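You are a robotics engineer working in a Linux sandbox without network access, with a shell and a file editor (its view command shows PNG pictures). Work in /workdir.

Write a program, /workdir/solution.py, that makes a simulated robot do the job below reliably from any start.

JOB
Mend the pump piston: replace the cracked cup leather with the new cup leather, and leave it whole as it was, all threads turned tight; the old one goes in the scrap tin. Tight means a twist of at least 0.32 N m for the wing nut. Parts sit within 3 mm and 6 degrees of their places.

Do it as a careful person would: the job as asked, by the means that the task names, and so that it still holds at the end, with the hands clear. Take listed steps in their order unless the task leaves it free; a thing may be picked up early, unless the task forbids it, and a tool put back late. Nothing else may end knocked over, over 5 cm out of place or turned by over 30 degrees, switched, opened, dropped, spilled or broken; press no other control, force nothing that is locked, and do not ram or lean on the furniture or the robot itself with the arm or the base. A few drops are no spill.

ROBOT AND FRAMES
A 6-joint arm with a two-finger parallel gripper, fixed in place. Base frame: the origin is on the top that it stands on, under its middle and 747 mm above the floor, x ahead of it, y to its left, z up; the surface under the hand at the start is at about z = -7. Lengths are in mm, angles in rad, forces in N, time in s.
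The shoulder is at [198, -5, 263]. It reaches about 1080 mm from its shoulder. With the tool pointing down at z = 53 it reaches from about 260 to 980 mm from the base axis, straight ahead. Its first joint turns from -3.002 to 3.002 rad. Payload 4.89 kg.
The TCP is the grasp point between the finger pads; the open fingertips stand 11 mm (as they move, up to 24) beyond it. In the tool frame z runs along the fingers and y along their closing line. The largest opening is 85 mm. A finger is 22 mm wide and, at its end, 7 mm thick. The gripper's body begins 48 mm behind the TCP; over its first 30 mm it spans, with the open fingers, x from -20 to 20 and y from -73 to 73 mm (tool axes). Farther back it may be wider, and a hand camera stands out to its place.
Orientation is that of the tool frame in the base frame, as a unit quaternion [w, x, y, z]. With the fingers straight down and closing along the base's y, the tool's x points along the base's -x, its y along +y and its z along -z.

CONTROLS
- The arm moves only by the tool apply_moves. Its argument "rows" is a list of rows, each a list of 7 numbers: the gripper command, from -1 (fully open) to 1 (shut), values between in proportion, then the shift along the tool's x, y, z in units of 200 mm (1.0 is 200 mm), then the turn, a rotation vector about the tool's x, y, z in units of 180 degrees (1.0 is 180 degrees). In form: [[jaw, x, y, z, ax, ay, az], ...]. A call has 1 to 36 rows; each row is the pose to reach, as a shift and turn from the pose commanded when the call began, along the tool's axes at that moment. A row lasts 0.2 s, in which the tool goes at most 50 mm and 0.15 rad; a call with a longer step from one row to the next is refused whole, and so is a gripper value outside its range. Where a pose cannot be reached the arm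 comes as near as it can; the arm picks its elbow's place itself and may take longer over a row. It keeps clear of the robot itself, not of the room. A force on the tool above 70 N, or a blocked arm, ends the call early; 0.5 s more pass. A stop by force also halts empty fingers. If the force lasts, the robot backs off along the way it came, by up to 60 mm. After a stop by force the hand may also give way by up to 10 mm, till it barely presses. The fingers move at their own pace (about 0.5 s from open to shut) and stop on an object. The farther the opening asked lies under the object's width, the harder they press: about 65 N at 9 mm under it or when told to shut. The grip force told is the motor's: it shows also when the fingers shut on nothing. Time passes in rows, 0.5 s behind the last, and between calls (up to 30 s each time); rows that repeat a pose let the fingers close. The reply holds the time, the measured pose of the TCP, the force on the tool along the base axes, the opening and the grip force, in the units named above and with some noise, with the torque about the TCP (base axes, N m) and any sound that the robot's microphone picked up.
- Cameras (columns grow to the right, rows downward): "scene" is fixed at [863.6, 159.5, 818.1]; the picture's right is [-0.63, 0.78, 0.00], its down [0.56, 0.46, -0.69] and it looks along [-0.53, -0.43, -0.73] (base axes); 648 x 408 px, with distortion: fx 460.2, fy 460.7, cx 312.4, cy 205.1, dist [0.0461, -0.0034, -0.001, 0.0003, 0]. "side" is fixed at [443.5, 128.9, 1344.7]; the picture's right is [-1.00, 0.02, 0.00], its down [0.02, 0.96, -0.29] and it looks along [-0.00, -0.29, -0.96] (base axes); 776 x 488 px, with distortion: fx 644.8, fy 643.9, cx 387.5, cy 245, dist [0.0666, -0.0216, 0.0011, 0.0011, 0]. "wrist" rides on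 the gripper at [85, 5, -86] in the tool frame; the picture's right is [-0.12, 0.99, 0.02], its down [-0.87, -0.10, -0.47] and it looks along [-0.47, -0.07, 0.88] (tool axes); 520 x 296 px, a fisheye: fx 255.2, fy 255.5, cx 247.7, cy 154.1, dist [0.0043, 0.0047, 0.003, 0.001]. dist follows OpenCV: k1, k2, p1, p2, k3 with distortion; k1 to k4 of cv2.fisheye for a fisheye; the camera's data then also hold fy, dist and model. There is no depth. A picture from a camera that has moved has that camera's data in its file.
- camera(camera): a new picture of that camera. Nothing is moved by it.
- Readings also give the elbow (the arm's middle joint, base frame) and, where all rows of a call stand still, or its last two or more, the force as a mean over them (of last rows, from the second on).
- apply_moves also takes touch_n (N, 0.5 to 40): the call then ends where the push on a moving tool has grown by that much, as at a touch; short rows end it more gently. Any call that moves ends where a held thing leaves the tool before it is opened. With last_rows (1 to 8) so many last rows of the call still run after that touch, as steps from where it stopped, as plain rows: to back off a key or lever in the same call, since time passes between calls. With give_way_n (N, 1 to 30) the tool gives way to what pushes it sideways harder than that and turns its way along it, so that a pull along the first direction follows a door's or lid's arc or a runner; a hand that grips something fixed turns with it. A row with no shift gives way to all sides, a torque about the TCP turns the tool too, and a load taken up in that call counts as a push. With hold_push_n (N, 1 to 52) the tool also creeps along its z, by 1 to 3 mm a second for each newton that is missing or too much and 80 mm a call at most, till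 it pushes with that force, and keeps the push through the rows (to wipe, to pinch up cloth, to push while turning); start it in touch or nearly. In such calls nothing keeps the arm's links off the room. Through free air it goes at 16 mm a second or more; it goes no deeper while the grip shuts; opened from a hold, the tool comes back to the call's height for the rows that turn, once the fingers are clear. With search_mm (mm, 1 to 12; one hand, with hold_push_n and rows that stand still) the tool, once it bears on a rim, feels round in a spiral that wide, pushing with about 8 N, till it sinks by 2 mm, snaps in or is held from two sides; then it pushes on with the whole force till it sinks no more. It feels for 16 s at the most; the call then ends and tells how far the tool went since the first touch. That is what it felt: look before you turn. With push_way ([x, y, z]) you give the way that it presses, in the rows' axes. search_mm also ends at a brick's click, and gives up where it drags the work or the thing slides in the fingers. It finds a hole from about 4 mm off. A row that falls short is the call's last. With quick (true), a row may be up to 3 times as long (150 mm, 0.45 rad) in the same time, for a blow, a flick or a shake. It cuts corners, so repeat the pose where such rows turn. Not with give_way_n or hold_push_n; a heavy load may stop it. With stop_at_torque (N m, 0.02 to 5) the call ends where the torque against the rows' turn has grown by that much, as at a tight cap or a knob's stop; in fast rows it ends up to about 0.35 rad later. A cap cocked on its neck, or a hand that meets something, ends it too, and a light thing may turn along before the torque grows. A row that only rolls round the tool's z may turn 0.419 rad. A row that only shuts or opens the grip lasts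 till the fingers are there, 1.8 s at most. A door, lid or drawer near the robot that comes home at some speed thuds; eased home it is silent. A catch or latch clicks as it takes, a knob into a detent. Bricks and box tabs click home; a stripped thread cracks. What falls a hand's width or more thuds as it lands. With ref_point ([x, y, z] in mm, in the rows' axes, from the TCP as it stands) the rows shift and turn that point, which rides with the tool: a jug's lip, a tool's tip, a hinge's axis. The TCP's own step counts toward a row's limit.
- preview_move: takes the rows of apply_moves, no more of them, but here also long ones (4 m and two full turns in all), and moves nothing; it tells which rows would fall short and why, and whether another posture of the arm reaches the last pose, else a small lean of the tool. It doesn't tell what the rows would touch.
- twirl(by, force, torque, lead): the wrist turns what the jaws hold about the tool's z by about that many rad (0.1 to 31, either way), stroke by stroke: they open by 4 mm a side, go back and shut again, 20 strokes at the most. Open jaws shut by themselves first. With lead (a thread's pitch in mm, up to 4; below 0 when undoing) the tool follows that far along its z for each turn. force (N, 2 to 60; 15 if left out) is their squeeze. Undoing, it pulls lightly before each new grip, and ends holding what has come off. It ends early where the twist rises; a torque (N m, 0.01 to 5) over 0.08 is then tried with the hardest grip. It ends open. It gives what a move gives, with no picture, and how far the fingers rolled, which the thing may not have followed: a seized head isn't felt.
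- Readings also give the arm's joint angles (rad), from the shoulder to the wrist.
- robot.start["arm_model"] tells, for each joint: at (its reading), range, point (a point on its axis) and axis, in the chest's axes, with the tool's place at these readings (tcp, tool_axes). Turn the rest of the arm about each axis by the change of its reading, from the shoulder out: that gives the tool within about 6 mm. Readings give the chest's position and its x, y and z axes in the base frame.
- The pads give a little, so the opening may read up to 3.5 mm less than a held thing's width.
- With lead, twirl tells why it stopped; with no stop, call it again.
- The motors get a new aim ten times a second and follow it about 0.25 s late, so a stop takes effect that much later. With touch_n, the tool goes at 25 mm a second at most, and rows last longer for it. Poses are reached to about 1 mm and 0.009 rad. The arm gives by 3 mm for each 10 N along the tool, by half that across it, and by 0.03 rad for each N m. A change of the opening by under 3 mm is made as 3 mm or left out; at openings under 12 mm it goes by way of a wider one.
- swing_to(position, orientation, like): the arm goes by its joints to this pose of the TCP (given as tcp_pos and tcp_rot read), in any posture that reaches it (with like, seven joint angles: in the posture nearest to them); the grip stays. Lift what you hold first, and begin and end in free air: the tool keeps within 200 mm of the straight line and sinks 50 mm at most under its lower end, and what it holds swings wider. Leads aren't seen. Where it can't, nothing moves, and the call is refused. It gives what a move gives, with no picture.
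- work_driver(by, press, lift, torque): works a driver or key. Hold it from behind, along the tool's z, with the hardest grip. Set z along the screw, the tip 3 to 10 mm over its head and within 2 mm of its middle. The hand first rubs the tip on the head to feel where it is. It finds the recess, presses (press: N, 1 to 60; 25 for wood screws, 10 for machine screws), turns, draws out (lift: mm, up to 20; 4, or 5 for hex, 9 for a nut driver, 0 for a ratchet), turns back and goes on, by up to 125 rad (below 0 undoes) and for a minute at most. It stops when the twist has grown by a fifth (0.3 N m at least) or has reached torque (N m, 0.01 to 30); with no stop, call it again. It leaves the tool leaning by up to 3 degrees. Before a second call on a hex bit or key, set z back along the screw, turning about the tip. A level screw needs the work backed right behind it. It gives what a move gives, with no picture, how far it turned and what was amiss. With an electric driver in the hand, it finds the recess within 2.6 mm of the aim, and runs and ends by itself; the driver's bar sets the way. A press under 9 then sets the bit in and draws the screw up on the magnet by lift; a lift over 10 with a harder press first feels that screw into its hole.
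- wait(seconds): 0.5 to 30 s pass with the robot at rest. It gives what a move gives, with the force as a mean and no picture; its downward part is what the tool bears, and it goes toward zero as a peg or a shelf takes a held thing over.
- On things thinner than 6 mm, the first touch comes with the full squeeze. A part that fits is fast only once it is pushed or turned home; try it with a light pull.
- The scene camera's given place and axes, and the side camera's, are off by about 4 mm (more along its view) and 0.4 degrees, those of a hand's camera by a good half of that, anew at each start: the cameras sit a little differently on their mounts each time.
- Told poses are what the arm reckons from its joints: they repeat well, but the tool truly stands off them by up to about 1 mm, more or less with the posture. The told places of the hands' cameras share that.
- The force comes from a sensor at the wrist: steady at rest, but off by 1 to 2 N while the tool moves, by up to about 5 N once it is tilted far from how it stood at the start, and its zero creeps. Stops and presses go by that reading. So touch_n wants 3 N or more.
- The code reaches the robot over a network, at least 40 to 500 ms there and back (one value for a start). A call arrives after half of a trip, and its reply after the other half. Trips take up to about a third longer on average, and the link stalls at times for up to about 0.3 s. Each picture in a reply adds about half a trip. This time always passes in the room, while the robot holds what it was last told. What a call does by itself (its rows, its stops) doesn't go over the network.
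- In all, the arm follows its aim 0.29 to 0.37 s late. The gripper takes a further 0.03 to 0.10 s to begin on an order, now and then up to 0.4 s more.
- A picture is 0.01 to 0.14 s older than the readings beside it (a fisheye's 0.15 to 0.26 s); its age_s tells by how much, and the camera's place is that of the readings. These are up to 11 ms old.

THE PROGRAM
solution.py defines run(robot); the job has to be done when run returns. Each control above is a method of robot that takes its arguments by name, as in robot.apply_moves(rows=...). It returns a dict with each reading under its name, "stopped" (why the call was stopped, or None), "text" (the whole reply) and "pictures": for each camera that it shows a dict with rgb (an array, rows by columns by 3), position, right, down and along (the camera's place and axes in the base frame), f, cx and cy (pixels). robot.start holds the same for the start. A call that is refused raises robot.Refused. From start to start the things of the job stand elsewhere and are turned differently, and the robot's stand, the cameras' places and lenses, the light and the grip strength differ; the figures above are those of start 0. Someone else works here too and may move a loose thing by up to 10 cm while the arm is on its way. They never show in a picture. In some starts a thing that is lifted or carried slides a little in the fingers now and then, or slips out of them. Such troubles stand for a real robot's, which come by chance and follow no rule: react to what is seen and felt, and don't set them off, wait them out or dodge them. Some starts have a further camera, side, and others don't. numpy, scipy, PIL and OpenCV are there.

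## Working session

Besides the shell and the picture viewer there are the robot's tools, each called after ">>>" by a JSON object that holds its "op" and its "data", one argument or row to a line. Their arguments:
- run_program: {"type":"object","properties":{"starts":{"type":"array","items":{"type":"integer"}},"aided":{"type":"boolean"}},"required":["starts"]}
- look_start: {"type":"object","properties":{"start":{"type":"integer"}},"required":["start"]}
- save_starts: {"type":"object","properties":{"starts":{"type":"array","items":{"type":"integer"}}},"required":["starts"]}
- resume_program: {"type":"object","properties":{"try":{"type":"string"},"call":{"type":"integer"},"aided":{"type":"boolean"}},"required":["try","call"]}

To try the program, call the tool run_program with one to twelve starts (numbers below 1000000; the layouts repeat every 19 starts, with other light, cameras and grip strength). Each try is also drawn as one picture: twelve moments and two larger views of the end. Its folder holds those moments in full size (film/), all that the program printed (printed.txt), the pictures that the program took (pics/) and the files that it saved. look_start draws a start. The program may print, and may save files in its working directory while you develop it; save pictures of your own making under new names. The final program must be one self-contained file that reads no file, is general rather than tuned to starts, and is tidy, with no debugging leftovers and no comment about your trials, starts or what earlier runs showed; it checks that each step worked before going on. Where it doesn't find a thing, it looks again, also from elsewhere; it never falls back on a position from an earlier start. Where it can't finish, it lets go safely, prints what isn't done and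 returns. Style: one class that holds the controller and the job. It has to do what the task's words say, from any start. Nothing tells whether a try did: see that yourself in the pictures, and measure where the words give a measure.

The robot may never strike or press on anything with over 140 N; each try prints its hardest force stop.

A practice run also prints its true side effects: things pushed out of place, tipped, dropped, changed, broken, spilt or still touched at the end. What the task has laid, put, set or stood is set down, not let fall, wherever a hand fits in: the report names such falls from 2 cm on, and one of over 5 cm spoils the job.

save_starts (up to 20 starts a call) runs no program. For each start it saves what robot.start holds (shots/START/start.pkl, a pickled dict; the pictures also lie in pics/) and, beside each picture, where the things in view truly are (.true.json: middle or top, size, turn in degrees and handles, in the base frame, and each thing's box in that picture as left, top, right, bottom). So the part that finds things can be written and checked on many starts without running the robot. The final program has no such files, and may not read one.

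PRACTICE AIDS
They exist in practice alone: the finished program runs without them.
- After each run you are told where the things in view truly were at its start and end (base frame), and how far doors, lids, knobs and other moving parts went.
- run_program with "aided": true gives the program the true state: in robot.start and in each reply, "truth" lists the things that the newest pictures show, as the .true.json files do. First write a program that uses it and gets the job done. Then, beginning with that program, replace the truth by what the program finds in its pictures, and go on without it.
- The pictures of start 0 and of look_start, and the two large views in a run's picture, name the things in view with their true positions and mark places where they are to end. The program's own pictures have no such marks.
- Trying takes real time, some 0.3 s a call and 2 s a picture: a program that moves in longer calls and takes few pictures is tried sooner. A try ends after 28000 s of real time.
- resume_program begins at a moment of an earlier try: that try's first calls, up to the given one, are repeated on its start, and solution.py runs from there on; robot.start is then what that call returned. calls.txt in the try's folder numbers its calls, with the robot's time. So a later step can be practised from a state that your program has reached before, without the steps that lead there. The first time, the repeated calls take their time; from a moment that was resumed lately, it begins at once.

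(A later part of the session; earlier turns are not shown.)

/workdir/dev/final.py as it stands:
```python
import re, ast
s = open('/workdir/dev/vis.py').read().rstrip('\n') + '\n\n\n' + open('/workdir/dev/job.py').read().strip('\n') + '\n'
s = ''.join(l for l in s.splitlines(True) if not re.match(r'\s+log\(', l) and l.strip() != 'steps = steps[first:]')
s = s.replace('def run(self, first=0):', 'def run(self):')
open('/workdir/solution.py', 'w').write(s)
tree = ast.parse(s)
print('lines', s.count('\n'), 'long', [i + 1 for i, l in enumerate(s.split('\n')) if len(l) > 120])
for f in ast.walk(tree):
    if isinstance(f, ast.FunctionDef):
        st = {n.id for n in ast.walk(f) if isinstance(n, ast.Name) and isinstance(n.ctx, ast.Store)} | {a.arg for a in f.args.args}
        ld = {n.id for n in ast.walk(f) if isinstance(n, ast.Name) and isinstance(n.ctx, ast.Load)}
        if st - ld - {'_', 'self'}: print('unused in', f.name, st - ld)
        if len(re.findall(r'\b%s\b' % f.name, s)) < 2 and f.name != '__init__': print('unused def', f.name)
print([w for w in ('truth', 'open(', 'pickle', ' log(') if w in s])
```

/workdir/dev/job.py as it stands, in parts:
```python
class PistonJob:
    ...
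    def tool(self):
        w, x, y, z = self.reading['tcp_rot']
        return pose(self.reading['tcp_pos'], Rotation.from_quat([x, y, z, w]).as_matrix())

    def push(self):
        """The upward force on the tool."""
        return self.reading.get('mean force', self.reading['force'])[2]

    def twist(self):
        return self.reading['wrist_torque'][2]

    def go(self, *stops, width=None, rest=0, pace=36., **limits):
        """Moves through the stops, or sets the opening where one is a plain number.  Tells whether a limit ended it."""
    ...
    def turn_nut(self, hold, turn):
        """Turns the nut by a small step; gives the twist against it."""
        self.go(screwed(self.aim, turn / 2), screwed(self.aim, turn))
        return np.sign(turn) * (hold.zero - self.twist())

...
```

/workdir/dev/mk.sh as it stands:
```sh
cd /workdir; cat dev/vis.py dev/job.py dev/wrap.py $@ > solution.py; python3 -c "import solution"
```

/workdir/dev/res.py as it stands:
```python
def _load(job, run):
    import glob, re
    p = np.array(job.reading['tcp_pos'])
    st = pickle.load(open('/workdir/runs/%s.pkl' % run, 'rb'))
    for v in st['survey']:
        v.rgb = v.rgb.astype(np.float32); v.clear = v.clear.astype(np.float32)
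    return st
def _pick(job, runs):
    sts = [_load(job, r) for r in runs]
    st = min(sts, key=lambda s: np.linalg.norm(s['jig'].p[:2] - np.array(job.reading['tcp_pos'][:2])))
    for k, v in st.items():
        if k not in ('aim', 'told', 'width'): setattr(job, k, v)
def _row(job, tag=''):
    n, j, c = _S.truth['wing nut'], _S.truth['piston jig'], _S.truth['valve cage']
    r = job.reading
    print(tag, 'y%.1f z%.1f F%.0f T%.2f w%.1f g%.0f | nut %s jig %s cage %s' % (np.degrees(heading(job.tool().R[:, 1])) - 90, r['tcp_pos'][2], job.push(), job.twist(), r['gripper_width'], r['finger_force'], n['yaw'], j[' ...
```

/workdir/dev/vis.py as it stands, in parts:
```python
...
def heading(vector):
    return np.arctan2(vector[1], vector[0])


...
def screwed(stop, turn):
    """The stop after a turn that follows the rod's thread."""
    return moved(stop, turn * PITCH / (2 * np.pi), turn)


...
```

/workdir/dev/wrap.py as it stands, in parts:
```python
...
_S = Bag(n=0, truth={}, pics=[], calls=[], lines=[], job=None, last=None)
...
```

```bash
cd /workdir && sed -n 520,903p dev/job.py
```

```text
        """The stop at which the held part, set upright, has its foot at a point."""
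        name = self.held.name
        stop = stop_at(0, 0, 0, yaw, self.righting())
        at = compose(tool_pose(stop), self.held.at)
        stop[:3] = foot - [*at.p[:2], part_points(name, at)[:, 2].min()]
        return stop

    def release(self, extra=14.):
        name, at = self.held.name, compose(self.tool(), self.held.at)
        self.go(self.span(name) + extra, rest=1)
        self.held = None
        return at

    def set_down(self, spot, yaw, extra=14.):
        """Lowers the held part till it stands, and lets go unless it met something well over the spot."""
        name = self.held.name
        self.travel(self.carrying(spot + 45 * UP, yaw))
        self.see_held()
        goal = self.carrying(spot, yaw)
        room = place(tool_pose(goal), HAND)[:, 2].min() - spot[2] - 4
        touched = self.go(moved(goal, 40), moved(goal, -min(room, 10)), touch_n=4)
        log('set down', name, touched, self.aim[2] - goal[2], room, goal[4])
        if self.aim[2] - goal[2] > 3.5 + 8 * abs(goal[4]) if touched else room > 10:
            self.rise(goal[2] + 50)
            return False
        self.lying[name] = self.release(extra)
        self.rise(spot[2] + 90)
        return True

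    def park(self):
        """Stands the held part on a free place of the bench."""
        for _ in range(4):
            spot = self.free_place()
            self.blocked.append(spot)
            if self.set_down(spot, self.best_yaw(spot, lean=self.righting())):
                self.blocked.pop()
                return
        raise RuntimeError(f'there is no free place for the {self.held.name}')

    def pick_up(self, name):
        """Takes a part up from the bench; one that has fallen over or lies awkwardly is stood on a free place first."""
        for _ in range(5):
            way = self.best_grip(name, self.find_part(name))
            log('grip', name, way.stop, way.righting, self.crowding(way.stop))
            self.grip(name, way.at, way.stop)
            self.go(self.aim - 45 * stop_at(*self.told.R[:, 2]), pace=20)
            self.check_grip()
            if not way.righting:
                return
            self.fallen.add(name)
            self.park()
        raise RuntimeError(f'the {name} could not be stood up')

    # ------------------------------------------------------------ the rod

    def clear_rod(self):
        """Draws the held part up off the rod."""
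        foot = compose(self.tool(), self.held.at).p[2]
        if self.go(moved(self.aim, max(0., self.level(ROD_TOP) + 14 - foot)), touch_n=11):
            raise RuntimeError(f'the {self.held.name} binds on the rod')
        self.check_grip()
        self.stack.remove(self.held.name)

    def lifts_alone(self):
        """Lifts the held spreader or leather most of the way, and looks whether the part under it has stayed."""
        self.go(moved(self.aim, 55 * self.jig.s), touch_n=11)
        views = [self.see_held()]
        bare, clad = (evidence(views, jig_shape(names)[2:], self.jig) for names in ([], ['old leather']))
        log('stays', self.held.name[:3], bare, clad)
        return clad > max(bare, 0.) if self.held.name == 'spreader' else bare > 10

    def shear(self, height):
        """Cants the hand and squeezes with one finger over a height of the stack and one under it, to part it there."""
        low = self.over_rod(self.level(height) + reach_of_tips(50.)) + stop_at(*4 * self.told.R[:, 1], cant=.2)
        high = self.over_rod(low[2] + 25)
        self.travel(high, width=74.)
        self.go(moved(low, 12), low, pace=8, rest=1)
        self.go(self.span('spreader') - 5, low, low, 74., high, pace=8)

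    def over_rod_end(self, yaw):
        """Brings the held part over the rod and looks at both; gives the stop that sets its foot on the rod's end."""
        for _ in range(3):
            self.travel(self.carrying(place(self.jig, ROD_TOP * UP) + 14 * UP, yaw))
            jig = self.track_jig([self.see_held()], self.stack)
            shift = np.linalg.norm(jig.p - self.jig.p)
            log('over rod', jig.score, jig.p - self.jig.p)
            if jig.score < .3:
                break
            if shift < 1.5:
                return self.carrying(place(self.jig, ROD_TOP * UP), yaw)
            self.jig = jig
        raise RuntimeError('the jig is not where it was')

    def put_on(self):
        """Feels the held part's hole on to the rod, slides it down to its seat and lets go."""
        name, yaw = self.held.name, self.best_yaw(self.jig.p)
        for radius in (0., 0., .9, 1.8):
            aimed = self.over_rod_end(yaw)
            self.go(moved(aimed, 12), pace=6)
            for angle in np.linspace(0, 2 * np.pi, 1 + int(6 * radius), endpoint=False):
                goal = aimed + radius * stop_at(np.cos(yaw + angle), np.sin(yaw + angle), 0)
                seat = moved(goal, self.level(PARTS[name].seat) - self.level(ROD_TOP))
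                self.go(moved(self.aim, goal[2] + 4 - self.aim[2]), moved(goal, 4), pace=6, rest=1)
                self.go(moved(goal, -8), pace=2, touch_n=4)
                for force in (6, 9, 12):
                    if seat[2] + 4 < self.aim[2] < goal[2] - 3.5:
                        self.go(moved(seat, -6), touch_n=force)
                log('slid', name, radius, angle, self.aim[2] - goal[2], self.aim[2] - seat[2])
                if self.aim[2] < seat[2] + 4:
                    self.release()
                    return
        raise RuntimeError(f'the {name} does not go on to the rod')

    # ------------------------------------------------------------ the wing nut

    def see_nut(self):
        nut = self.see_jig(NUT)
        if NUT not in self.stack:
            raise RuntimeError('the wing nut is not on the rod')
        return nut

    def nut_yaw(self, axis, highest):
        """The greatest yaw, up to so far from the middle of the wrist's range, that lays the tool's x along an axis."""
        top = self.wrist_zero(self.jig.p) + highest
        return top - (top - heading(axis)) % np.pi

    def bear_on_nut(self, nut, highest):
        """Sets the fingertips on the nut's hub, shuts them on its wings and holds the jig down through them.

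        Where the hub is felt also tells how high the camera sits on the hand.  Gives the twist read in free air and
        the push asked of the arm.
        """
        hub = nut.p[2] + HUB_TOP * self.jig.s
        goal = self.over_rod(hub + reach_of_tips(13.), self.nut_yaw(nut.R[:, 0], highest))
        self.travel(moved(goal, 25), width=13.)
        zero = self.twist()
        touched = self.go(moved(goal, 10), touch_n=5) or self.go(moved(goal, -14), pace=2, touch_n=4)
        self.go(rest=2)
        error = self.tool().p[2] - goal[2]
        log('felt', touched, error)
        if not touched or abs(error) > 11:
            raise RuntimeError("the wing nut's hub was not felt where it was seen")
        self.jig.p[2] += error
        self.shift_mount(np.array([0, 0, -error, 0, 0, 0]))
        self.go(0., rest=2)
        if not 3.5 < self.reading['gripper_width'] < 9:
            raise RuntimeError('the wings are not between the fingers')
        self.go(pressed(self.aim, .75 * HOLD_DOWN), pace=4, rest=3)
        more = np.clip(HOLD_DOWN - self.push(), 0., .4 * HOLD_DOWN)
        self.go(pressed(self.aim, more), pace=3, rest=2)
        return Bag(zero=zero, push=.75 * HOLD_DOWN + more)

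    def turn_nut(self, hold, turn):
        """Turns the nut by a small step; gives the twist against it."""
        self.go(screwed(self.aim, turn / 2), screwed(self.aim, turn))
        return np.sign(turn) * (hold.zero - self.twist())

    def leave_nut(self, hold):
        eased = pressed(self.aim, -hold.push)
        self.go(eased, eased, eased, 14., pace=4)
        self.rise(self.level(ROD_TOP) + 55)

    def loosen(self, _):
        """Turns the nut back, with the jig held down, till it runs freely."""
        hold, twists = self.bear_on_nut(self.see_nut(), 1.), []
        while len(twists) < 3 or max(twists[-3:]) > .14 and len(twists) < 20 and not stalls(twists):
            twists.append(self.turn_nut(hold, .08))
        log('loose', twists)
        self.leave_nut(hold)
        if twists[-1] > .25:
            raise RuntimeError('the wing nut does not come loose')

    def regrip(self, stop, turn):
        """Lets go of the wings' ends at a stop and takes them again after a turn."""
        self.go(stop, self.span(NUT) + 12, moved(stop, turn=turn), moved(stop, turn=turn), self.width)
        self.check_grip()

    def nut_holds(self):
        """Pulls lightly at the held nut, and tells whether its thread keeps it on the rod."""
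        start = self.aim
        self.go(moved(start, 2.5), rest=3)
        pull = self.held.zero - self.push()
        log('pull', pull, start[2])
        if pull > 2.8:
            self.go(start)
        return pull > 2.8

    def unscrew(self, nut):
        """Turns the loose nut off by the ends of its wings."""
        self.grip_on_rod(NUT, nut, self.nut_yaw(nut.R[:, 1], .5))
        end = self.wrist_zero(self.jig.p) + ROLL_LIMIT - .1
        for _ in range(26):
            if self.go(screwed(self.aim, end - self.aim[3]), stop_at_torque=.3):
                raise RuntimeError('the wing nut binds')
            if compose(self.tool(), self.held.at).p[2] > self.level(ROD_TOP) - 5 and not self.nut_holds():
                self.clear_rod()
                return
            self.regrip(self.aim, -np.pi)
        raise RuntimeError('the wing nut does not come off')

    def start_nut(self):
        """Sets the held nut on the rod's end, turns it till its thread has taken and lets go."""
        first = self.wrist_zero(self.jig.p) + ROLL_LIMIT - .1
        for _ in range(5):
            goal = self.over_rod_end(first)
            self.go(moved(goal, 12), moved(goal, 4), pace=6, rest=3)
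            self.held.zero = self.push()
            self.go(moved(goal, -8), pace=2, touch_n=3)
            log('nut touch', self.aim[2] - goal[2])
            foot = place(self.jig, ROD_TOP * UP) + (self.aim[2] - goal[2] - 1.5) * UP
            turns = np.linspace(0, -2 * ROLL_LIMIT + .2, 42)
            if self.go(*[self.carrying(foot + a * PITCH / (2 * np.pi) * UP, first + a) for a in turns],
                       stop_at_torque=.25):
                self.go(*[self.carrying(foot, yaw) for yaw in np.linspace(self.aim[3], first, 42)])
                continue
            self.go(moved(self.aim, 1.5))
            if self.nut_holds():
                self.release()
                return
        raise RuntimeError("the wing nut's thread does not take")

    def run_down(self, nut, way):
        """Turns the nut this far down the rod under a light push; tells whether it ran freely."""
        self.grip_on_rod(NUT, nut, self.nut_yaw(nut.R[:, 1], ROLL_LIMIT))
        end, left = self.wrist_zero(self.jig.p) - .5, 2 * np.pi * way / PITCH
        while True:
            here, turn = self.aim, min(left, max(self.aim[3] - end, 0.))
            strokes = [screwed(pressed(here, 14), -a) for a in np.linspace(0, turn, 2 + int(turn / .2))]
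            bound = self.go(*strokes, stop_at_torque=.15)
            left -= turn
            if bound or left < .1:
                break
            self.regrip(screwed(here, -turn), np.pi)
        if not bound:
            self.go(screwed(here, -turn))
        self.release()
        return not bound

    def wrench(self, nut):
        """Turns the nut on with the jig held down; tells whether it went from running lightly to tight in this grip.

        A seated nut can stick when it is taken anew, and then feels tighter than it is.  So the grip is changed only
        while the nut runs freely, and one that resists from the first is backed off.
        """
        hold, twists = self.bear_on_nut(nut, ROLL_LIMIT), [0.]
        end = self.wrist_zero(self.jig.p) - ROLL_LIMIT
        while min(twists[-2:]) < TWIST and not stalls(twists):
            free = max(twists[-2:]) < .11
            if self.aim[3] < end + 1.5 * free:
                break
            twists.append(self.turn_nut(hold, -.14 if free and len(twists) > 3 else -.06))
        self.leave_nut(hold)
        log('tight', twists[1:4], len(twists), twists[-12:])
        tight = min(twists[-2:]) >= TIGHT
        if tight and sum(twist < TIGHT for twist in twists[1:]) < 4:
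            self.loosen(NUT)
            return False
        if stalls(twists) and not tight:
            raise RuntimeError('the jig turns with the wing nut')
        return tight

    def tighten(self, _):
        """Runs the nut down on to the cage and turns it tight; one that binds high up is started afresh."""
        free, tight = True, False
        for _ in range(12):
            nut = self.see_nut()
            gap = nut.p[2] - self.level(PARTS[NUT].seat)
            log('gap', gap)
            if gap < 2.5 and tight:
                return
            if gap < 2.5:
                tight = self.wrench(nut)
            elif free:
                free = self.run_down(nut, gap - 1.)
            else:
                self.unscrew(nut)
                self.start_nut()
                free = True
        raise RuntimeError('the wing nut does not come tight')

    # ------------------------------------------------------------ the job

    def take_off(self, name):
        """Takes the top part off the rod, or up from where it fell, and puts it aside or in the tin."""
        seen = self.see_jig(name)
        if name not in self.stack:
            self.pick_up(name)
        elif name == NUT:
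            self.unscrew(seen)
        else:
            seat = pose(place(self.jig, PARTS[name].seat * UP), self.jig.R, self.jig.s)
            self.grip_on_rod(name, seat, self.best_yaw(self.jig.p))
            if name in JOINTS and not self.lifts_alone():
                self.let_go()
                self.shear(JOINTS[name])
                raise RuntimeError(f'the {name} clings to the part under it')
            self.clear_rod()
        if name == 'old leather':
            self.scrap()
        else:
            self.park()

    def scrap(self):
        """Sets the held leather down in the middle of the tin, and checks that the tin is round it."""
        name = self.held.name
        self.see_tin()
        if not self.set_down(np.array([*self.tin.p[:2], self.jig.p[2] + 6]), self.tin_yaw(), extra=8.):
            raise RuntimeError('the leather met something over the tin')
        self.see_tin()
        if np.linalg.norm((self.tin.p - self.lying[name].p)[:2]) > 40:
            raise RuntimeError('the leather is not in the tin')

    def refit(self, name):
        """Fetches a part and puts it on the rod, unless it is there."""
        if name not in self.stack:
            self.pick_up(name)
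            if name == NUT:
                self.start_nut()
            else:
                self.put_on()
            self.see_jig(name)
        if name not in self.stack:
            raise RuntimeError(f'the {name} is not on the rod')

    def let_go(self):
        """Empties the hand safely, lifts it clear and makes sure of where the arm aims."""
        self.go(rest=2)
        if self.held and self.gripping():
            foot = compose(self.tool(), self.held.at).p
            if np.linalg.norm((foot - self.jig.p)[:2]) < 5 and foot[2] < self.level(ROD_TOP) - 2:
                self.go(moved(self.aim, -80), pace=3, touch_n=5)
                self.release()
            else:
                self.park()
        else:
            if self.held:
                self.fallen.add(self.held.name)
                self.lying[self.held.name] = pose([*self.aim[:2], self.jig.p[2]])
            self.held = None
            self.go(min(85., max(self.width, self.reading['gripper_width'] + 8)))
        self.rise(ROD_TOP + 55)
        if np.linalg.norm(self.tool().p - self.told.p) > 2:
            self.told = self.tool()

    def attempt(self, step, name):
        """Does a step, afresh after each trouble; gives the last trouble, or None once the step has worked."""
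        trouble = None
        for _ in range(8):
            try:
                if trouble:
                    self.let_go()
                    if name:
                        self.see_jig(name)
                step(name)
                return None
            except (RuntimeError, self.robot.Refused) as error:
                trouble = str(error) or 'a call was refused'
                self.shunned.append(self.aim)
                log('TROUBLE', trouble, name)
        return trouble

    def run(self, first=0):
        steps = [('find the things', self.take_stock, None), ('loosen the wing nut', self.loosen, NUT)]
        steps += [(f'take the {name} off', self.take_off, name) for name in (NUT, 'valve cage', 'spreader')]
        steps += [('put the old leather in the scrap tin', self.take_off, 'old leather')]
        steps += [(f'put the {name} on', self.refit, name) for name in ('new leather', 'spreader', 'valve cage', NUT)]
        steps += [('tighten the wing nut', self.tighten, NUT)]
        steps = steps[first:]
        while steps:
            log('STEP', 11 - len(steps), steps[0][0])
            trouble = self.attempt(*steps[0][1:])
            if trouble:
                print(f'Stopped: {trouble}. Not done: ' + '; '.join(step[0] for step in steps) + '.')
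                break
            steps.pop(0)
        self.attempt(self.stand_clear, None)

    def stand_clear(self, _):
        self.let_go()
        self.rise(320.)


def run(robot):
    PistonJob(robot).run()
```

```bash
cd /workdir && sed -n 1,110p dev/vis.py; cat dev/wrap.py; ls runs | tail -30
```

```text
"""Mend the pump piston: strip the rod, swap the cup leather, build it up again and tighten the wing nut.

Lengths are in mm, angles in rad, forces in N.  Things are found by laying models of them over the edges in the
hand camera's pictures; heights, seats and the nut's twist are felt.
"""
from functools import lru_cache
from types import SimpleNamespace as Bag

import cv2
import numpy as np
from scipy.spatial import ConvexHull
from scipy.spatial.transform import Rotation

UP = np.array([0., 0., 1.])
ROD_TOP = 160.
PITCH = 1.5
HUB_TOP = 13.8  # over the wing nut's foot
TIGHT, TWIST = .42, .65  # N m: the least that is taken for tight (.32 and a margin), and what the nut is given
HOLD_DOWN = 55.  # the push on the nut that keeps the loose jig from turning with it
GIVE, SWAY = .43, .1  # mm that the arm yields for each newton of a downward push: upward, and away from its base
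ROLL_LIMIT = 2.75  # of the wrist's last joint
SWING_LIMIT = 1.72  # of the first joint near the bench; beyond it the upper arm meets the robot's stand
LEANS = -.5, 1.3  # how far the hand can lean near the bench, camera down and camera up
# Sizes at scale 1.  seat: height of the part's foot over the bench when it is on the rod; tips: height of the
# fingertips over its foot in the grip; waist: height of the middle of its widest stretch; squeeze: how far the
# opening asked lies under its width; either_way: whether it may end upside down.
PARTS = {
    'old leather': Bag(seat=89., radius=28., height=16., tips=5., waist=9., squeeze=11., soft=True, either_way=True),
    'new leather': Bag(seat=89., radius=28., height=16., tips=5., waist=9., squeeze=11., soft=True, either_way=False),
    'spreader': Bag(seat=92.5, radius=23.5, height=25., tips=15., waist=17., squeeze=10., soft=False, either_way=True),
    'valve cage': Bag(seat=118.5, radius=19., height=30., tips=7., waist=18., squeeze=10., soft=False, either_way=True),
    'wing nut': Bag(seat=148.5, radius=24., height=26., tips=8., waist=20., squeeze=12., soft=False, either_way=False),
}
NUT = 'wing nut'
JOINTS = {'spreader': 105., 'old leather': 89.}  # the old leather's rim and foot, where it may cling to its neighbours
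# Points on the outside of the fingers, the gripper's body, its camera and the wrist, in the tool's frame.
HAND = np.array([(i * x, j * y, z) for i in (-1, 1) for j in (-1, 1) for x, y, z in (
    (11, 42, 5), (16, 60, -25), (20, 73, -48), (20, 25, -48), (38, 15, -85), (42, 25, -150), (45, 45, -230),
    (60, 60, -330))] + [(x, y, -80) for x in (70, 112) for y in (-25, 30)], float)


# ---------------------------------------------------------------- poses

def rot(vector):
    return Rotation.from_rotvec(vector).as_matrix()


def pose(p, R=np.eye(3), s=1.):
    """A frame at p with the axes R, for a model of scale s."""
    return Bag(p=np.array(p, float), R=R, s=s)


def compose(frame, local):
    return pose(frame.p + frame.R @ local.p, frame.R @ local.R, local.s)


def relative(frame, other):
    return pose((other.p - frame.p) @ frame.R, frame.R.T @ other.R, other.s)


def place(at, points):
    return at.p + at.s * np.asarray(points) @ at.R.T


def heading(vector):
    return np.arctan2(vector[1], vector[0])


def tilt(at):
    return np.arccos(np.clip(at.R[2, 2], -1, 1))


def stop_at(x, y, z, yaw=0., lean=0., cant=0.):
    """A stop on the tool's way.  From fingers straight down, it leans about the closing line and cants across it."""
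    return np.array([x, y, z, yaw, lean, cant], float)


def tool_pose(stop):
    return pose(stop[:3], rot(stop[3] * UP) @ rot([0, np.pi + stop[4], 0]) @ rot([stop[5], 0, 0]))


def moved(stop, up=0., turn=0.):
    return stop + stop_at(0, 0, up, turn)


def upright(stop):
    return stop_at(*stop[:4])


def bearing(point):
    """The angle of the arm's first joint with the tool upright over a point."""
    x, y = point[0] - 60, point[1]
    return np.arctan2(y, x) - np.arcsin(133.3 / np.maximum(np.hypot(x, y), 133.3))


def headroom(point):
    """How high the tool can go over a point: close by on the left, the upper arm would lean back into the stand."""
    return max(100., 1.67 * (np.hypot(*point[:2]) - 240)) if bearing(point) > .45 else np.inf


def screwed(stop, turn):
    """The stop after a turn that follows the rod's thread."""
    return moved(stop, turn * PITCH / (2 * np.pi), turn)


def pressed(stop, force):
    """What to aim at so that the tool stays at a stop and pushes down with a force."""
    return stop - force * stop_at(SWAY * np.cos(bearing(stop)), SWAY * np.sin(bearing(stop)), GIVE)




import pickle, traceback, time, copy
_S = Bag(n=0, truth={}, pics=[], calls=[], lines=[], job=None, last=None)
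_N = {'old leather': 'cracked cup leather', 'new leather': 'cup leather', 'spreader': 'brass spreader'}
def _f(v):
    if isinstance(v, Bag) and hasattr(v, 'p'):
        return '<%s y%.1f t%.1f%s%s>' % (_f(v.p), np.degrees(heading(v.R[:, 0])), np.degrees(tilt(v)), ' s%.3f' % np.max(v.s) if hasattr(v, 's') else '', ' sc%.2f' % v.score if hasattr(v, 'score') else '')
    if isinstance(v, (np.ndarray, list, tuple)): return '[' + ' '.join(_f(x) for x in v) + ']'
    if isinstance(v, (float, np.floating)): return '%.2f' % v if abs(v) < 10 else '%.1f' % v
    return str(v)
def _t(n):
    t = _S.truth.get(_N.get(n, n))
    return '' if not t else '%s %s z%s y%s t%s' % (n, _f([int(x) for x in t['centre'][:2]]), int(t['foot_top_z'][0]), int(t['yaw']), t['tilt'])
def log(*a):
    line = '#%d %s' % (_S.n, ' '.join(_f(x) for x in a))
    for x in a:
        if isinstance(x, str) and x in PARTS and _t(x): line += ' | ' + _t(x)
    if a[0] in ('see jig', 'measured', 'felt', 'tight'): line += ' | ' + _t('piston jig')
    if a[0] in ('tight', 'started', 'pull', 'felt'): line += ' | ' + _t('wing nut')
    if a[0].startswith('tin'): line += ' | ' + _t('scrap tin')
    _S.lines.append(line)
    if a[0] == 'STEP' or a[0] == 'TROUBLE':
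        st = {k: v for k, v in vars(_S.job).items() if k not in ('robot', 'reading') and not callable(v)}
        st['survey'] = [Bag(**{**vars(v), 'slopes': {}, 'rgb': v.rgb.astype(np.uint8), 'clear': v.clear > .5}) for v in st['survey']]
        if len(_S.lines) < 3000: pickle.dump(st, open('state_%d.pkl' % _S.n, 'wb'))
class _Spy:
    def __init__(s, r):
        s._r = r; s.start = r.start; s.Refused = r.Refused; s._note(r.start)
    def _note(s, o):
        if 'tcp_pos' in o: _S.last = o
        t = o.get('truth')
        for th in ((t['things'] if isinstance(t, dict) else t) if t else []):
            if 'centre' in th: _S.truth[th['name']] = th
    def __getattr__(s, name):
        def call(**kw):
            o = getattr(s._r, name)(**kw); _S.n += 1; s._note(o); l = _S.last
            if name == 'camera':
                j = _S.job
                _S.pics.append(dict(tag=str(_S.n), n=_S.n, cam=kw['camera'], pic=o['pictures'][kw['camera']], tcp=l['tcp_pos'], rot=l['tcp_rot'], width=l['gripper_width'], truth=dict(_S.truth),
                                    mount=j.mount.copy(), jig=copy.deepcopy(j.jig), held=copy.deepcopy(j.held), stack=list(j.stack), by=[f.name for f in traceback.extract_stack()[-6:-1]]))
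            else:
                w, x, y, z = o['tcp_rot']; R = Rotation.from_quat([x, y, z, w]).as_matrix()
                _S.lines.append('   %d t%.0f %s r%d p%s y%.1f j%.2f F%s T%s w%.1f g%.0f %s %s' % (_S.n, o['time_s'], traceback.extract_stack()[-4].name, len(kw.get('rows', [])), _f(o['tcp_pos']), np.degrees(heading(R[:, 1])) - 90, o['joint angles'][-1], _f(o.get('mean force', o['force'])), _f(o['wrist_torque']), o['gripper_width'], o['finger_force'], (o['stopped'] or '')[:50], ' '.join(x for x in o['text'].split('\n') if 'sound' in x or 'heard' in x or 'reach' in x)))
            return o
        return call
def run(robot):
    t0 = time.process_time()
    try:
        _S.job = PistonJob(_Spy(robot))
        _dev(_S.job)
    except BaseException:
        _S.lines.append(traceback.format_exc()); print(traceback.format_exc()[-600:])
    finally:
        _S.lines.append('cpu %.0f' % (time.process_time() - t0))
        open('trace.txt', 'w').write('\n'.join(_S.lines) + '\n')
        pickle.dump(_S.pics, open('log.pkl', 'wb'))
def _dev(job):
    job.run()
043_start113
044_start111
045_start111
046_start110
047_start113
048_start101
049_start112
050_start114
050_start115
050_start116
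050_start117
050_start118
050_start119
050_start120
050_start121
051_start120
052_start1007
052_start1008
052_start1009
052_start1010
052_start1011
052_start1012
052_start1013
052_start1014
052_start1015
052_start1016
053_start1015
054_start1013
055_start1011
056_start1015
```

```bash
cd /workdir && sed -n 110,125p dev/vis.py; ls runs/052_start1015; tail -75 runs/052_start1015/calls.txt | cut -c1-150
```

```text
def stalls(twists):
    """Whether a strong twist has stayed level over the last steps of a turn, as it does when the jig turns along."""
    return len(twists) > 4 and min(twists[-5:]) > .25 and abs(sum(twists[-2:]) - sum(twists[-5:-3])) < .1


def reach_of_tips(width):
    """How far the fingertips stand beyond the TCP at an opening."""
    return np.sqrt(57.1 ** 2 - (width / 2 - 4.9) ** 2) - 32.3


# ---------------------------------------------------------------- models

def ring(bore, radius, low, high, lit=(0, 0), taper=0.):
    """An upright tube.  Each row of its edges holds a point, the edge's direction and its lighter side (0: either).

calls.txt
film
film.png
pics
printed.txt
solution.py
304 636.6 s apply_moves
305 638.0 s apply_moves
306 639.4 s apply_moves
307 640.9 s apply_moves
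308 642.3 s apply_moves
309 643.7 s apply_moves
310 645.2 s apply_moves
311 646.6 s apply_moves
312 648.0 s apply_moves
313 649.4 s apply_moves
314 650.9 s apply_moves
315 652.2 s apply_moves
316 653.7 s apply_moves
317 655.1 s apply_moves
318 656.6 s apply_moves
319 658.0 s apply_moves
320 659.3 s apply_moves
321 660.9 s apply_moves
322 662.2 s apply_moves
323 663.6 s apply_moves
324 665.0 s apply_moves
325 666.4 s apply_moves
326 667.8 s apply_moves
327 669.3 s apply_moves
328 670.8 s apply_moves
329 672.2 s apply_moves
330 675.0 s apply_moves
331 676.4 s apply_moves
332 679.0 s apply_moves
333 679.2 s camera
334 682.1 s apply_moves
335 682.4 s camera
336 685.9 s apply_moves
337 687.2 s apply_moves
338 689.6 s apply_moves
339 690.8 s apply_moves
340 692.4 s apply_moves
341 694.8 s apply_moves
342 696.4 s apply_moves
343 697.8 s apply_moves
344 699.2 s apply_moves
345 700.6 s apply_moves
346 702.0 s apply_moves
347 703.4 s apply_moves
348 704.8 s apply_moves
349 706.2 s apply_moves
350 707.6 s apply_moves
351 709.0 s apply_moves
352 710.4 s apply_moves
353 711.8 s apply_moves
354 713.2 s apply_moves
355 714.5 s apply_moves
356 716.0 s apply_moves
357 717.4 s apply_moves
358 718.8 s apply_moves
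359 720.2 s apply_moves
360 721.6 s apply_moves
361 723.0 s apply_moves
362 724.5 s apply_moves
363 725.8 s apply_moves
364 727.2 s apply_moves
365 728.6 s apply_moves
366 730.0 s apply_moves
367 731.5 s apply_moves
368 732.9 s apply_moves
369 735.8 s apply_moves
370 737.3 s apply_moves
371 739.3 s apply_moves
372 739.5 s camera
373 742.4 s apply_moves
374 742.6 s camera
375 744.2 s apply_moves
376 745.2 s apply_moves
377 746.6 s apply_moves
378 748.4 s apply_moves
```

```bash
cd /workdir && cat > dev/x12.py <<'EOF'
def _dev(job):
    job.width = 0.
    hold, twists = Bag(zero=0.), [0.]
    print('T0', job.twist(), job.push())
    for k in range(32):
        free = max(twists[-2:]) < .11
        step = -.14 if free and len(twists) > 3 else -.06
        twists.append(job.turn_nut(hold, step))
        j, n = _S.truth['piston jig'], _S.truth['wing nut']
        print(343 + k, step, 'T%.2f F%.0f g%.0f w%.1f hand %.1f nut %.1f jig %.1f' % (twists[-1], job.push(), job.reading['finger_force'], job.reading['gripper_width'], np.degrees(heading(job.tool().R[:, 1])), n['yaw'], j['yaw']), n['foot_top_z'], np.round(job.reading['force'], 1), np.round(job.reading['wrist_torque'], 2))
EOF
sh dev/mk.sh dev/res.py dev/x12.py
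```

```text
(no output)
```

>>> {"op": "resume_program", "data": {
  "try": "052_start1015",
  "call": 342,
  "aided": true
}}

```text
start 1015: the program ran to its end; ended at 742 s after 32 calls; force stops 0; side effects: pp nut is still touched; picture: runs/057_start1015/film.png
truly, at the start (base frame, mm): piston jig middle [155.0, 515.0, 67.0], turned -137.0 degrees; piston plate middle [155.0, 515.0, 70.0], turned -137.0 degrees; cup leather middle [49.0, 715.0, 8.0], turned -131.0 degrees; brass spreader middle [155.0, 515.0, 91.0], turned -137.0 degrees; valve cage middle [155.0, 515.0, 118.0], turned -137.0 degrees; wing nut middle [155.0, 515.0, 144.0], turned -137.0 degrees; cracked cup leather middle [155.0, 515.0, 83.0], turned -137.0 degrees; scrap tin top [11.0, 335.0, -4.0], turned -96.0 degrees
truly, at the end (base frame, mm): piston jig middle [153.0, 516.0, 67.0], turned -167.0 degrees; piston plate middle [153.0, 516.0, 70.0], turned -168.0 degrees; cup leather middle [153.0, 515.0, 82.0], turned -162.0 degrees; brass spreader middle [153.0, 515.0, 91.0], turned 164.0 degrees; valve cage middle [153.0, 516.0, 117.0], turned -166.0 degrees; wing nut middle [153.0, 516.0, 144.0], turned 169.0 degrees; cracked cup leather middle [6.0, 335.0, 3.0], turned -156.0 degrees; scrap tin top [11.0, 335.0, -4.0], turned -96.0 degrees; spares board middle [49.0, 710.0, -4.0], turned -138.0 degrees; scrap tin middle [11.0, 335.0, 7.0], turned -96.0 degrees; frog game leaflet middle [424.0, 746.0, 126.0], turned -92.0 degrees; pump piston leaflet middle [346.0, 137.0, 126.0], turned -82.0 degrees
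18  0.13  0.05]
353 -0.14 T0.04 F54 g85 w5.5 hand -178.1 nut -88.0 jig -137.0 [132.0, 156.0] [ 2.5  2.1 53.5] [-0.1   0.08  0.04]
354 -0.14 T0.05 F53 g85 w5.5 hand 173.7 nut -96.0 jig -137.0 [132.0, 156.0] [ 3.2  2.  52.9] [-0.11  0.19  0.05]
355 -0.14 T0.05 F53 g86 w5.5 hand 165.8 nut -104.0 jig -137.0 [132.0, 156.0] [ 1.9  0.7 52.8] [ 0.15 -0.08  0.05]
356 -0.14 T0.06 F54 g86 w5.5 hand 157.6 nut -112.0 jig -137.0 [132.0, 156.0] [ 2.5  1.5 53.5] [0.01 0.06 0.06]
357 -0.14 T0.08 F53 g86 w5.5 hand 149.7 nut -120.0 jig -137.0 [132.0, 156.0] [ 3.3  1.8 53.1] [-0.06  0.22  0.08]
358 -0.14 T0.09 F53 g86 w5.5 hand 141.4 nut -128.0 jig -137.0 [132.0, 156.0] [ 2.4  2.1 53.4] [-0.1   0.1   0.09]
359 -0.14 T0.10 F54 g86 w5.5 hand 133.6 nut -136.0 jig -137.0 [132.0, 156.0] [ 3.3  0.6 54.2] [0.28 0.19 0.1 ]
360 -0.14 T0.14 F54 g86 w5.5 hand 125.6 nut -144.0 jig -137.0 [132.0, 156.0] [ 0.6 -1.6 53.7] [ 0.12 -0.01  0.14]
361 -0.06 T0.17 F54 g86 w5.5 hand 122.2 nut -148.0 jig -137.0 [132.0, 156.0] [ 3.3  2.3 53.5] [-0.16  0.18  0.17]
362 -0.06 T0.21 F53 g86 w5.5 hand 119.1 nut -151.0 jig -137.0 [131.0, 156.0] [ 0.8 -0.6 53.4] [-0.09  0.12  0.21]
363 -0.06 T0.27 F54 g86 w5.5 hand 115.7 nut -154.0 jig -137.0 [131.0, 156.0] [ 1.1 -1.  53.8] [-0.07  0.15  0.27]
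364 -0.06 T0.36 F54 g86 w5.5 hand 112.3 nut -157.0 jig -137.0 [131.0, 156.0] [ 0.4 -0.9 54. ] [-0.05  0.    0.36]
365 -0.06 T0.42 F54 g87 w5.5 hand 109.1 nut -161.0 jig -137.0 [131.0, 156.0] [ 1.  -1.6 53.9] [0.06 0.02 0.42]
366 -0.06 T0.70 F54 g86 w6.0 hand 106.1 nut -163.0 jig -139.0 [131.0, 156.0] [ 1.3 -0.9 54.5] [-0.22  0.44  0.7 ]
367 -0.06 T0.67 F55 g86 w6.0 hand 102.6 nut -167.0 jig -143.0 [131.0, 156.0] [ 0.8 -1.1 54.6] [0.   0.06 0.67]
368 -0.06 T0.69 F53 g86 w6.0 hand 99.5 nut -170.0 jig -146.0 [131.0, 156.0] [ 1.8  0.5 53. ] [-0.23  0.21  0.69]
369 -0.06 T0.70 F54 g86 w6.0 hand 95.7 nut -174.0 jig -150.0 [131.0, 156.0] [ 1.2 -0.9 53.7] [-0.05  0.05  0.7 ]
370 -0.06 T0.70 F55 g86 w6.0 hand 92.5 nut -177.0 jig -153.0 [131.0, 156.0] [ 0.6 -0.6 54.7] [-0.21  0.12  0.7 ]
371 -0.06 T0.69 F54 g86 w6.0 hand 88.9 nut 179.0 jig -157.0 [131.0, 156.0] [ 1.2  0.3 54.5] [-0.16  0.21  0.69]
372 -0.06 T0.71 F53 g86 w6.0 hand 85.6 nut 176.0 jig -160.0 [131.0, 156.0] [ 1.4 -0.4 53.4] [-0.12  0.1   0.71]
373 -0.06 T0.63 F53 g86 w6.0 hand 81.9 nut 172.0 jig -163.0 [131.0, 156.0] [-0.9  0.6 53.3] [-0.08  0.1   0.63]
374 -0.06 T0.69 F53 g86 w6.0 hand 78.6 nut 169.0 jig -167.0 [131.0, 156.0] [ 1.9 -1.1 53. ] [-0.01  0.09  0.69]
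```

```bash
cd /workdir && cat > dev/x12.py <<'EOF'
def _steps(job, hold, tag, n, step, rows=2):
    out = []
    for _ in range(n):
        job.go(*[screwed(job.aim, step * (k + 1) / rows) for k in range(rows)])
        j = _S.truth['piston jig']['yaw']
        out.append('%.2f(%.0f,%.0f)' % (job.twist() - hold.zero, (_S.truth['wing nut']['yaw'] - j + 180) % 360 - 180, j))
    print(tag, 'g%.0f F%.0f' % (job.reading['finger_force'], job.push()), *out)
def _dev(job):
    job.width = 0.
    hold, twists = Bag(zero=0.), [0.]
    print('T0', job.twist(), job.push())
    _steps(job, hold, 'back', 2, .06)
    _steps(job, hold, 'on', 4, -.06)
    _steps(job, hold, 'back', 5, .06)
    _steps(job, hold, 'on', 7, -.06)
    _steps(job, hold, 'back', 8, .06)
    _steps(job, hold, 'cont', 1, -.6, 12)
    _steps(job, hold, 'back', 8, .06)
    _steps(job, hold, 'on', 5, -.12)
EOF
sh dev/mk.sh dev/res.py dev/x12.py
```

```text
(no output)
```

>>> {"op": "resume_program", "data": {
  "try": "052_start1015",
  "call": 367,
  "aided": true
}}

```text
start 1015: the program ran to its end; ended at 790 s after 40 calls; force stops 0; side effects: pp nut is still touched; picture: runs/058_start1015/film.png
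truly, at the start (base frame, mm): piston jig middle [155.0, 515.0, 67.0], turned -137.0 degrees; piston plate middle [155.0, 515.0, 70.0], turned -137.0 degrees; cup leather middle [49.0, 715.0, 8.0], turned -131.0 degrees; brass spreader middle [155.0, 515.0, 91.0], turned -137.0 degrees; valve cage middle [155.0, 515.0, 118.0], turned -137.0 degrees; wing nut middle [155.0, 515.0, 144.0], turned -137.0 degrees; cracked cup leather middle [155.0, 515.0, 83.0], turned -137.0 degrees; scrap tin top [11.0, 335.0, -4.0], turned -96.0 degrees
truly, at the end (base frame, mm): piston jig middle [153.0, 515.0, 67.0], turned -166.0 degrees; piston plate middle [154.0, 515.0, 70.0], turned -166.0 degrees; cup leather middle [154.0, 515.0, 82.0], turned -161.0 degrees; brass spreader middle [153.0, 515.0, 91.0], turned 165.0 degrees; valve cage middle [153.0, 515.0, 117.0], turned -165.0 degrees; wing nut middle [153.0, 515.0, 144.0], turned 170.0 degrees; cracked cup leather middle [6.0, 335.0, 3.0], turned -156.0 degrees; scrap tin top [11.0, 335.0, -4.0], turned -96.0 degrees; spares board middle [49.0, 710.0, -4.0], turned -138.0 degrees; scrap tin middle [11.0, 335.0, 7.0], turned -96.0 degrees; frog game leaflet middle [424.0, 746.0, 126.0], turned -92.0 degrees; pump piston leaflet middle [346.0, 137.0, 126.0], turned -82.0 degrees
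T0 0.68 53.4
back g86 F53 -0.36(-23,-138) -0.28(-20,-138)
on g86 F53 0.34(-22,-138) 0.60(-24,-138) 0.71(-24,-142) 0.67(-24,-145)
back g86 F53 -0.35(-23,-145) -0.29(-20,-145) -0.23(-16,-145) -0.19(-13,-145) -0.15(-9,-145)
on g86 F53 0.19(-12,-145) 0.24(-15,-145) 0.29(-18,-145) 0.33(-22,-145) 0.69(-24,-145) 0.69(-24,-149) 0.69(-24,-152)
back g86 F54 -0.36(-23,-152) -0.28(-20,-152) -0.22(-16,-152) -0.19(-13,-152) -0.16(-9,-152) -0.12(-5,-152) -0.10(-2,-152) -0.11(1,-152)
cont g86 F53 0.65(-24,-159)
back g86 F54 -0.34(-23,-159) -0.29(-20,-159) -0.22(-16,-159) -0.18(-13,-159) -0.16(-9,-159) -0.12(-6,-159) -0.13(-2,-159) -0.11(1,-159)
on g86 F53 0.12(-5,-159) 0.19(-11,-159) 0.29(-18,-159) 0.59(-24,-159) 0.69(-24,-166)
```

```bash
cd /workdir && python3 dev/final.py && cmp solution.py dev/final_v1.py
```

```text
lines 1397 long []
[]
```

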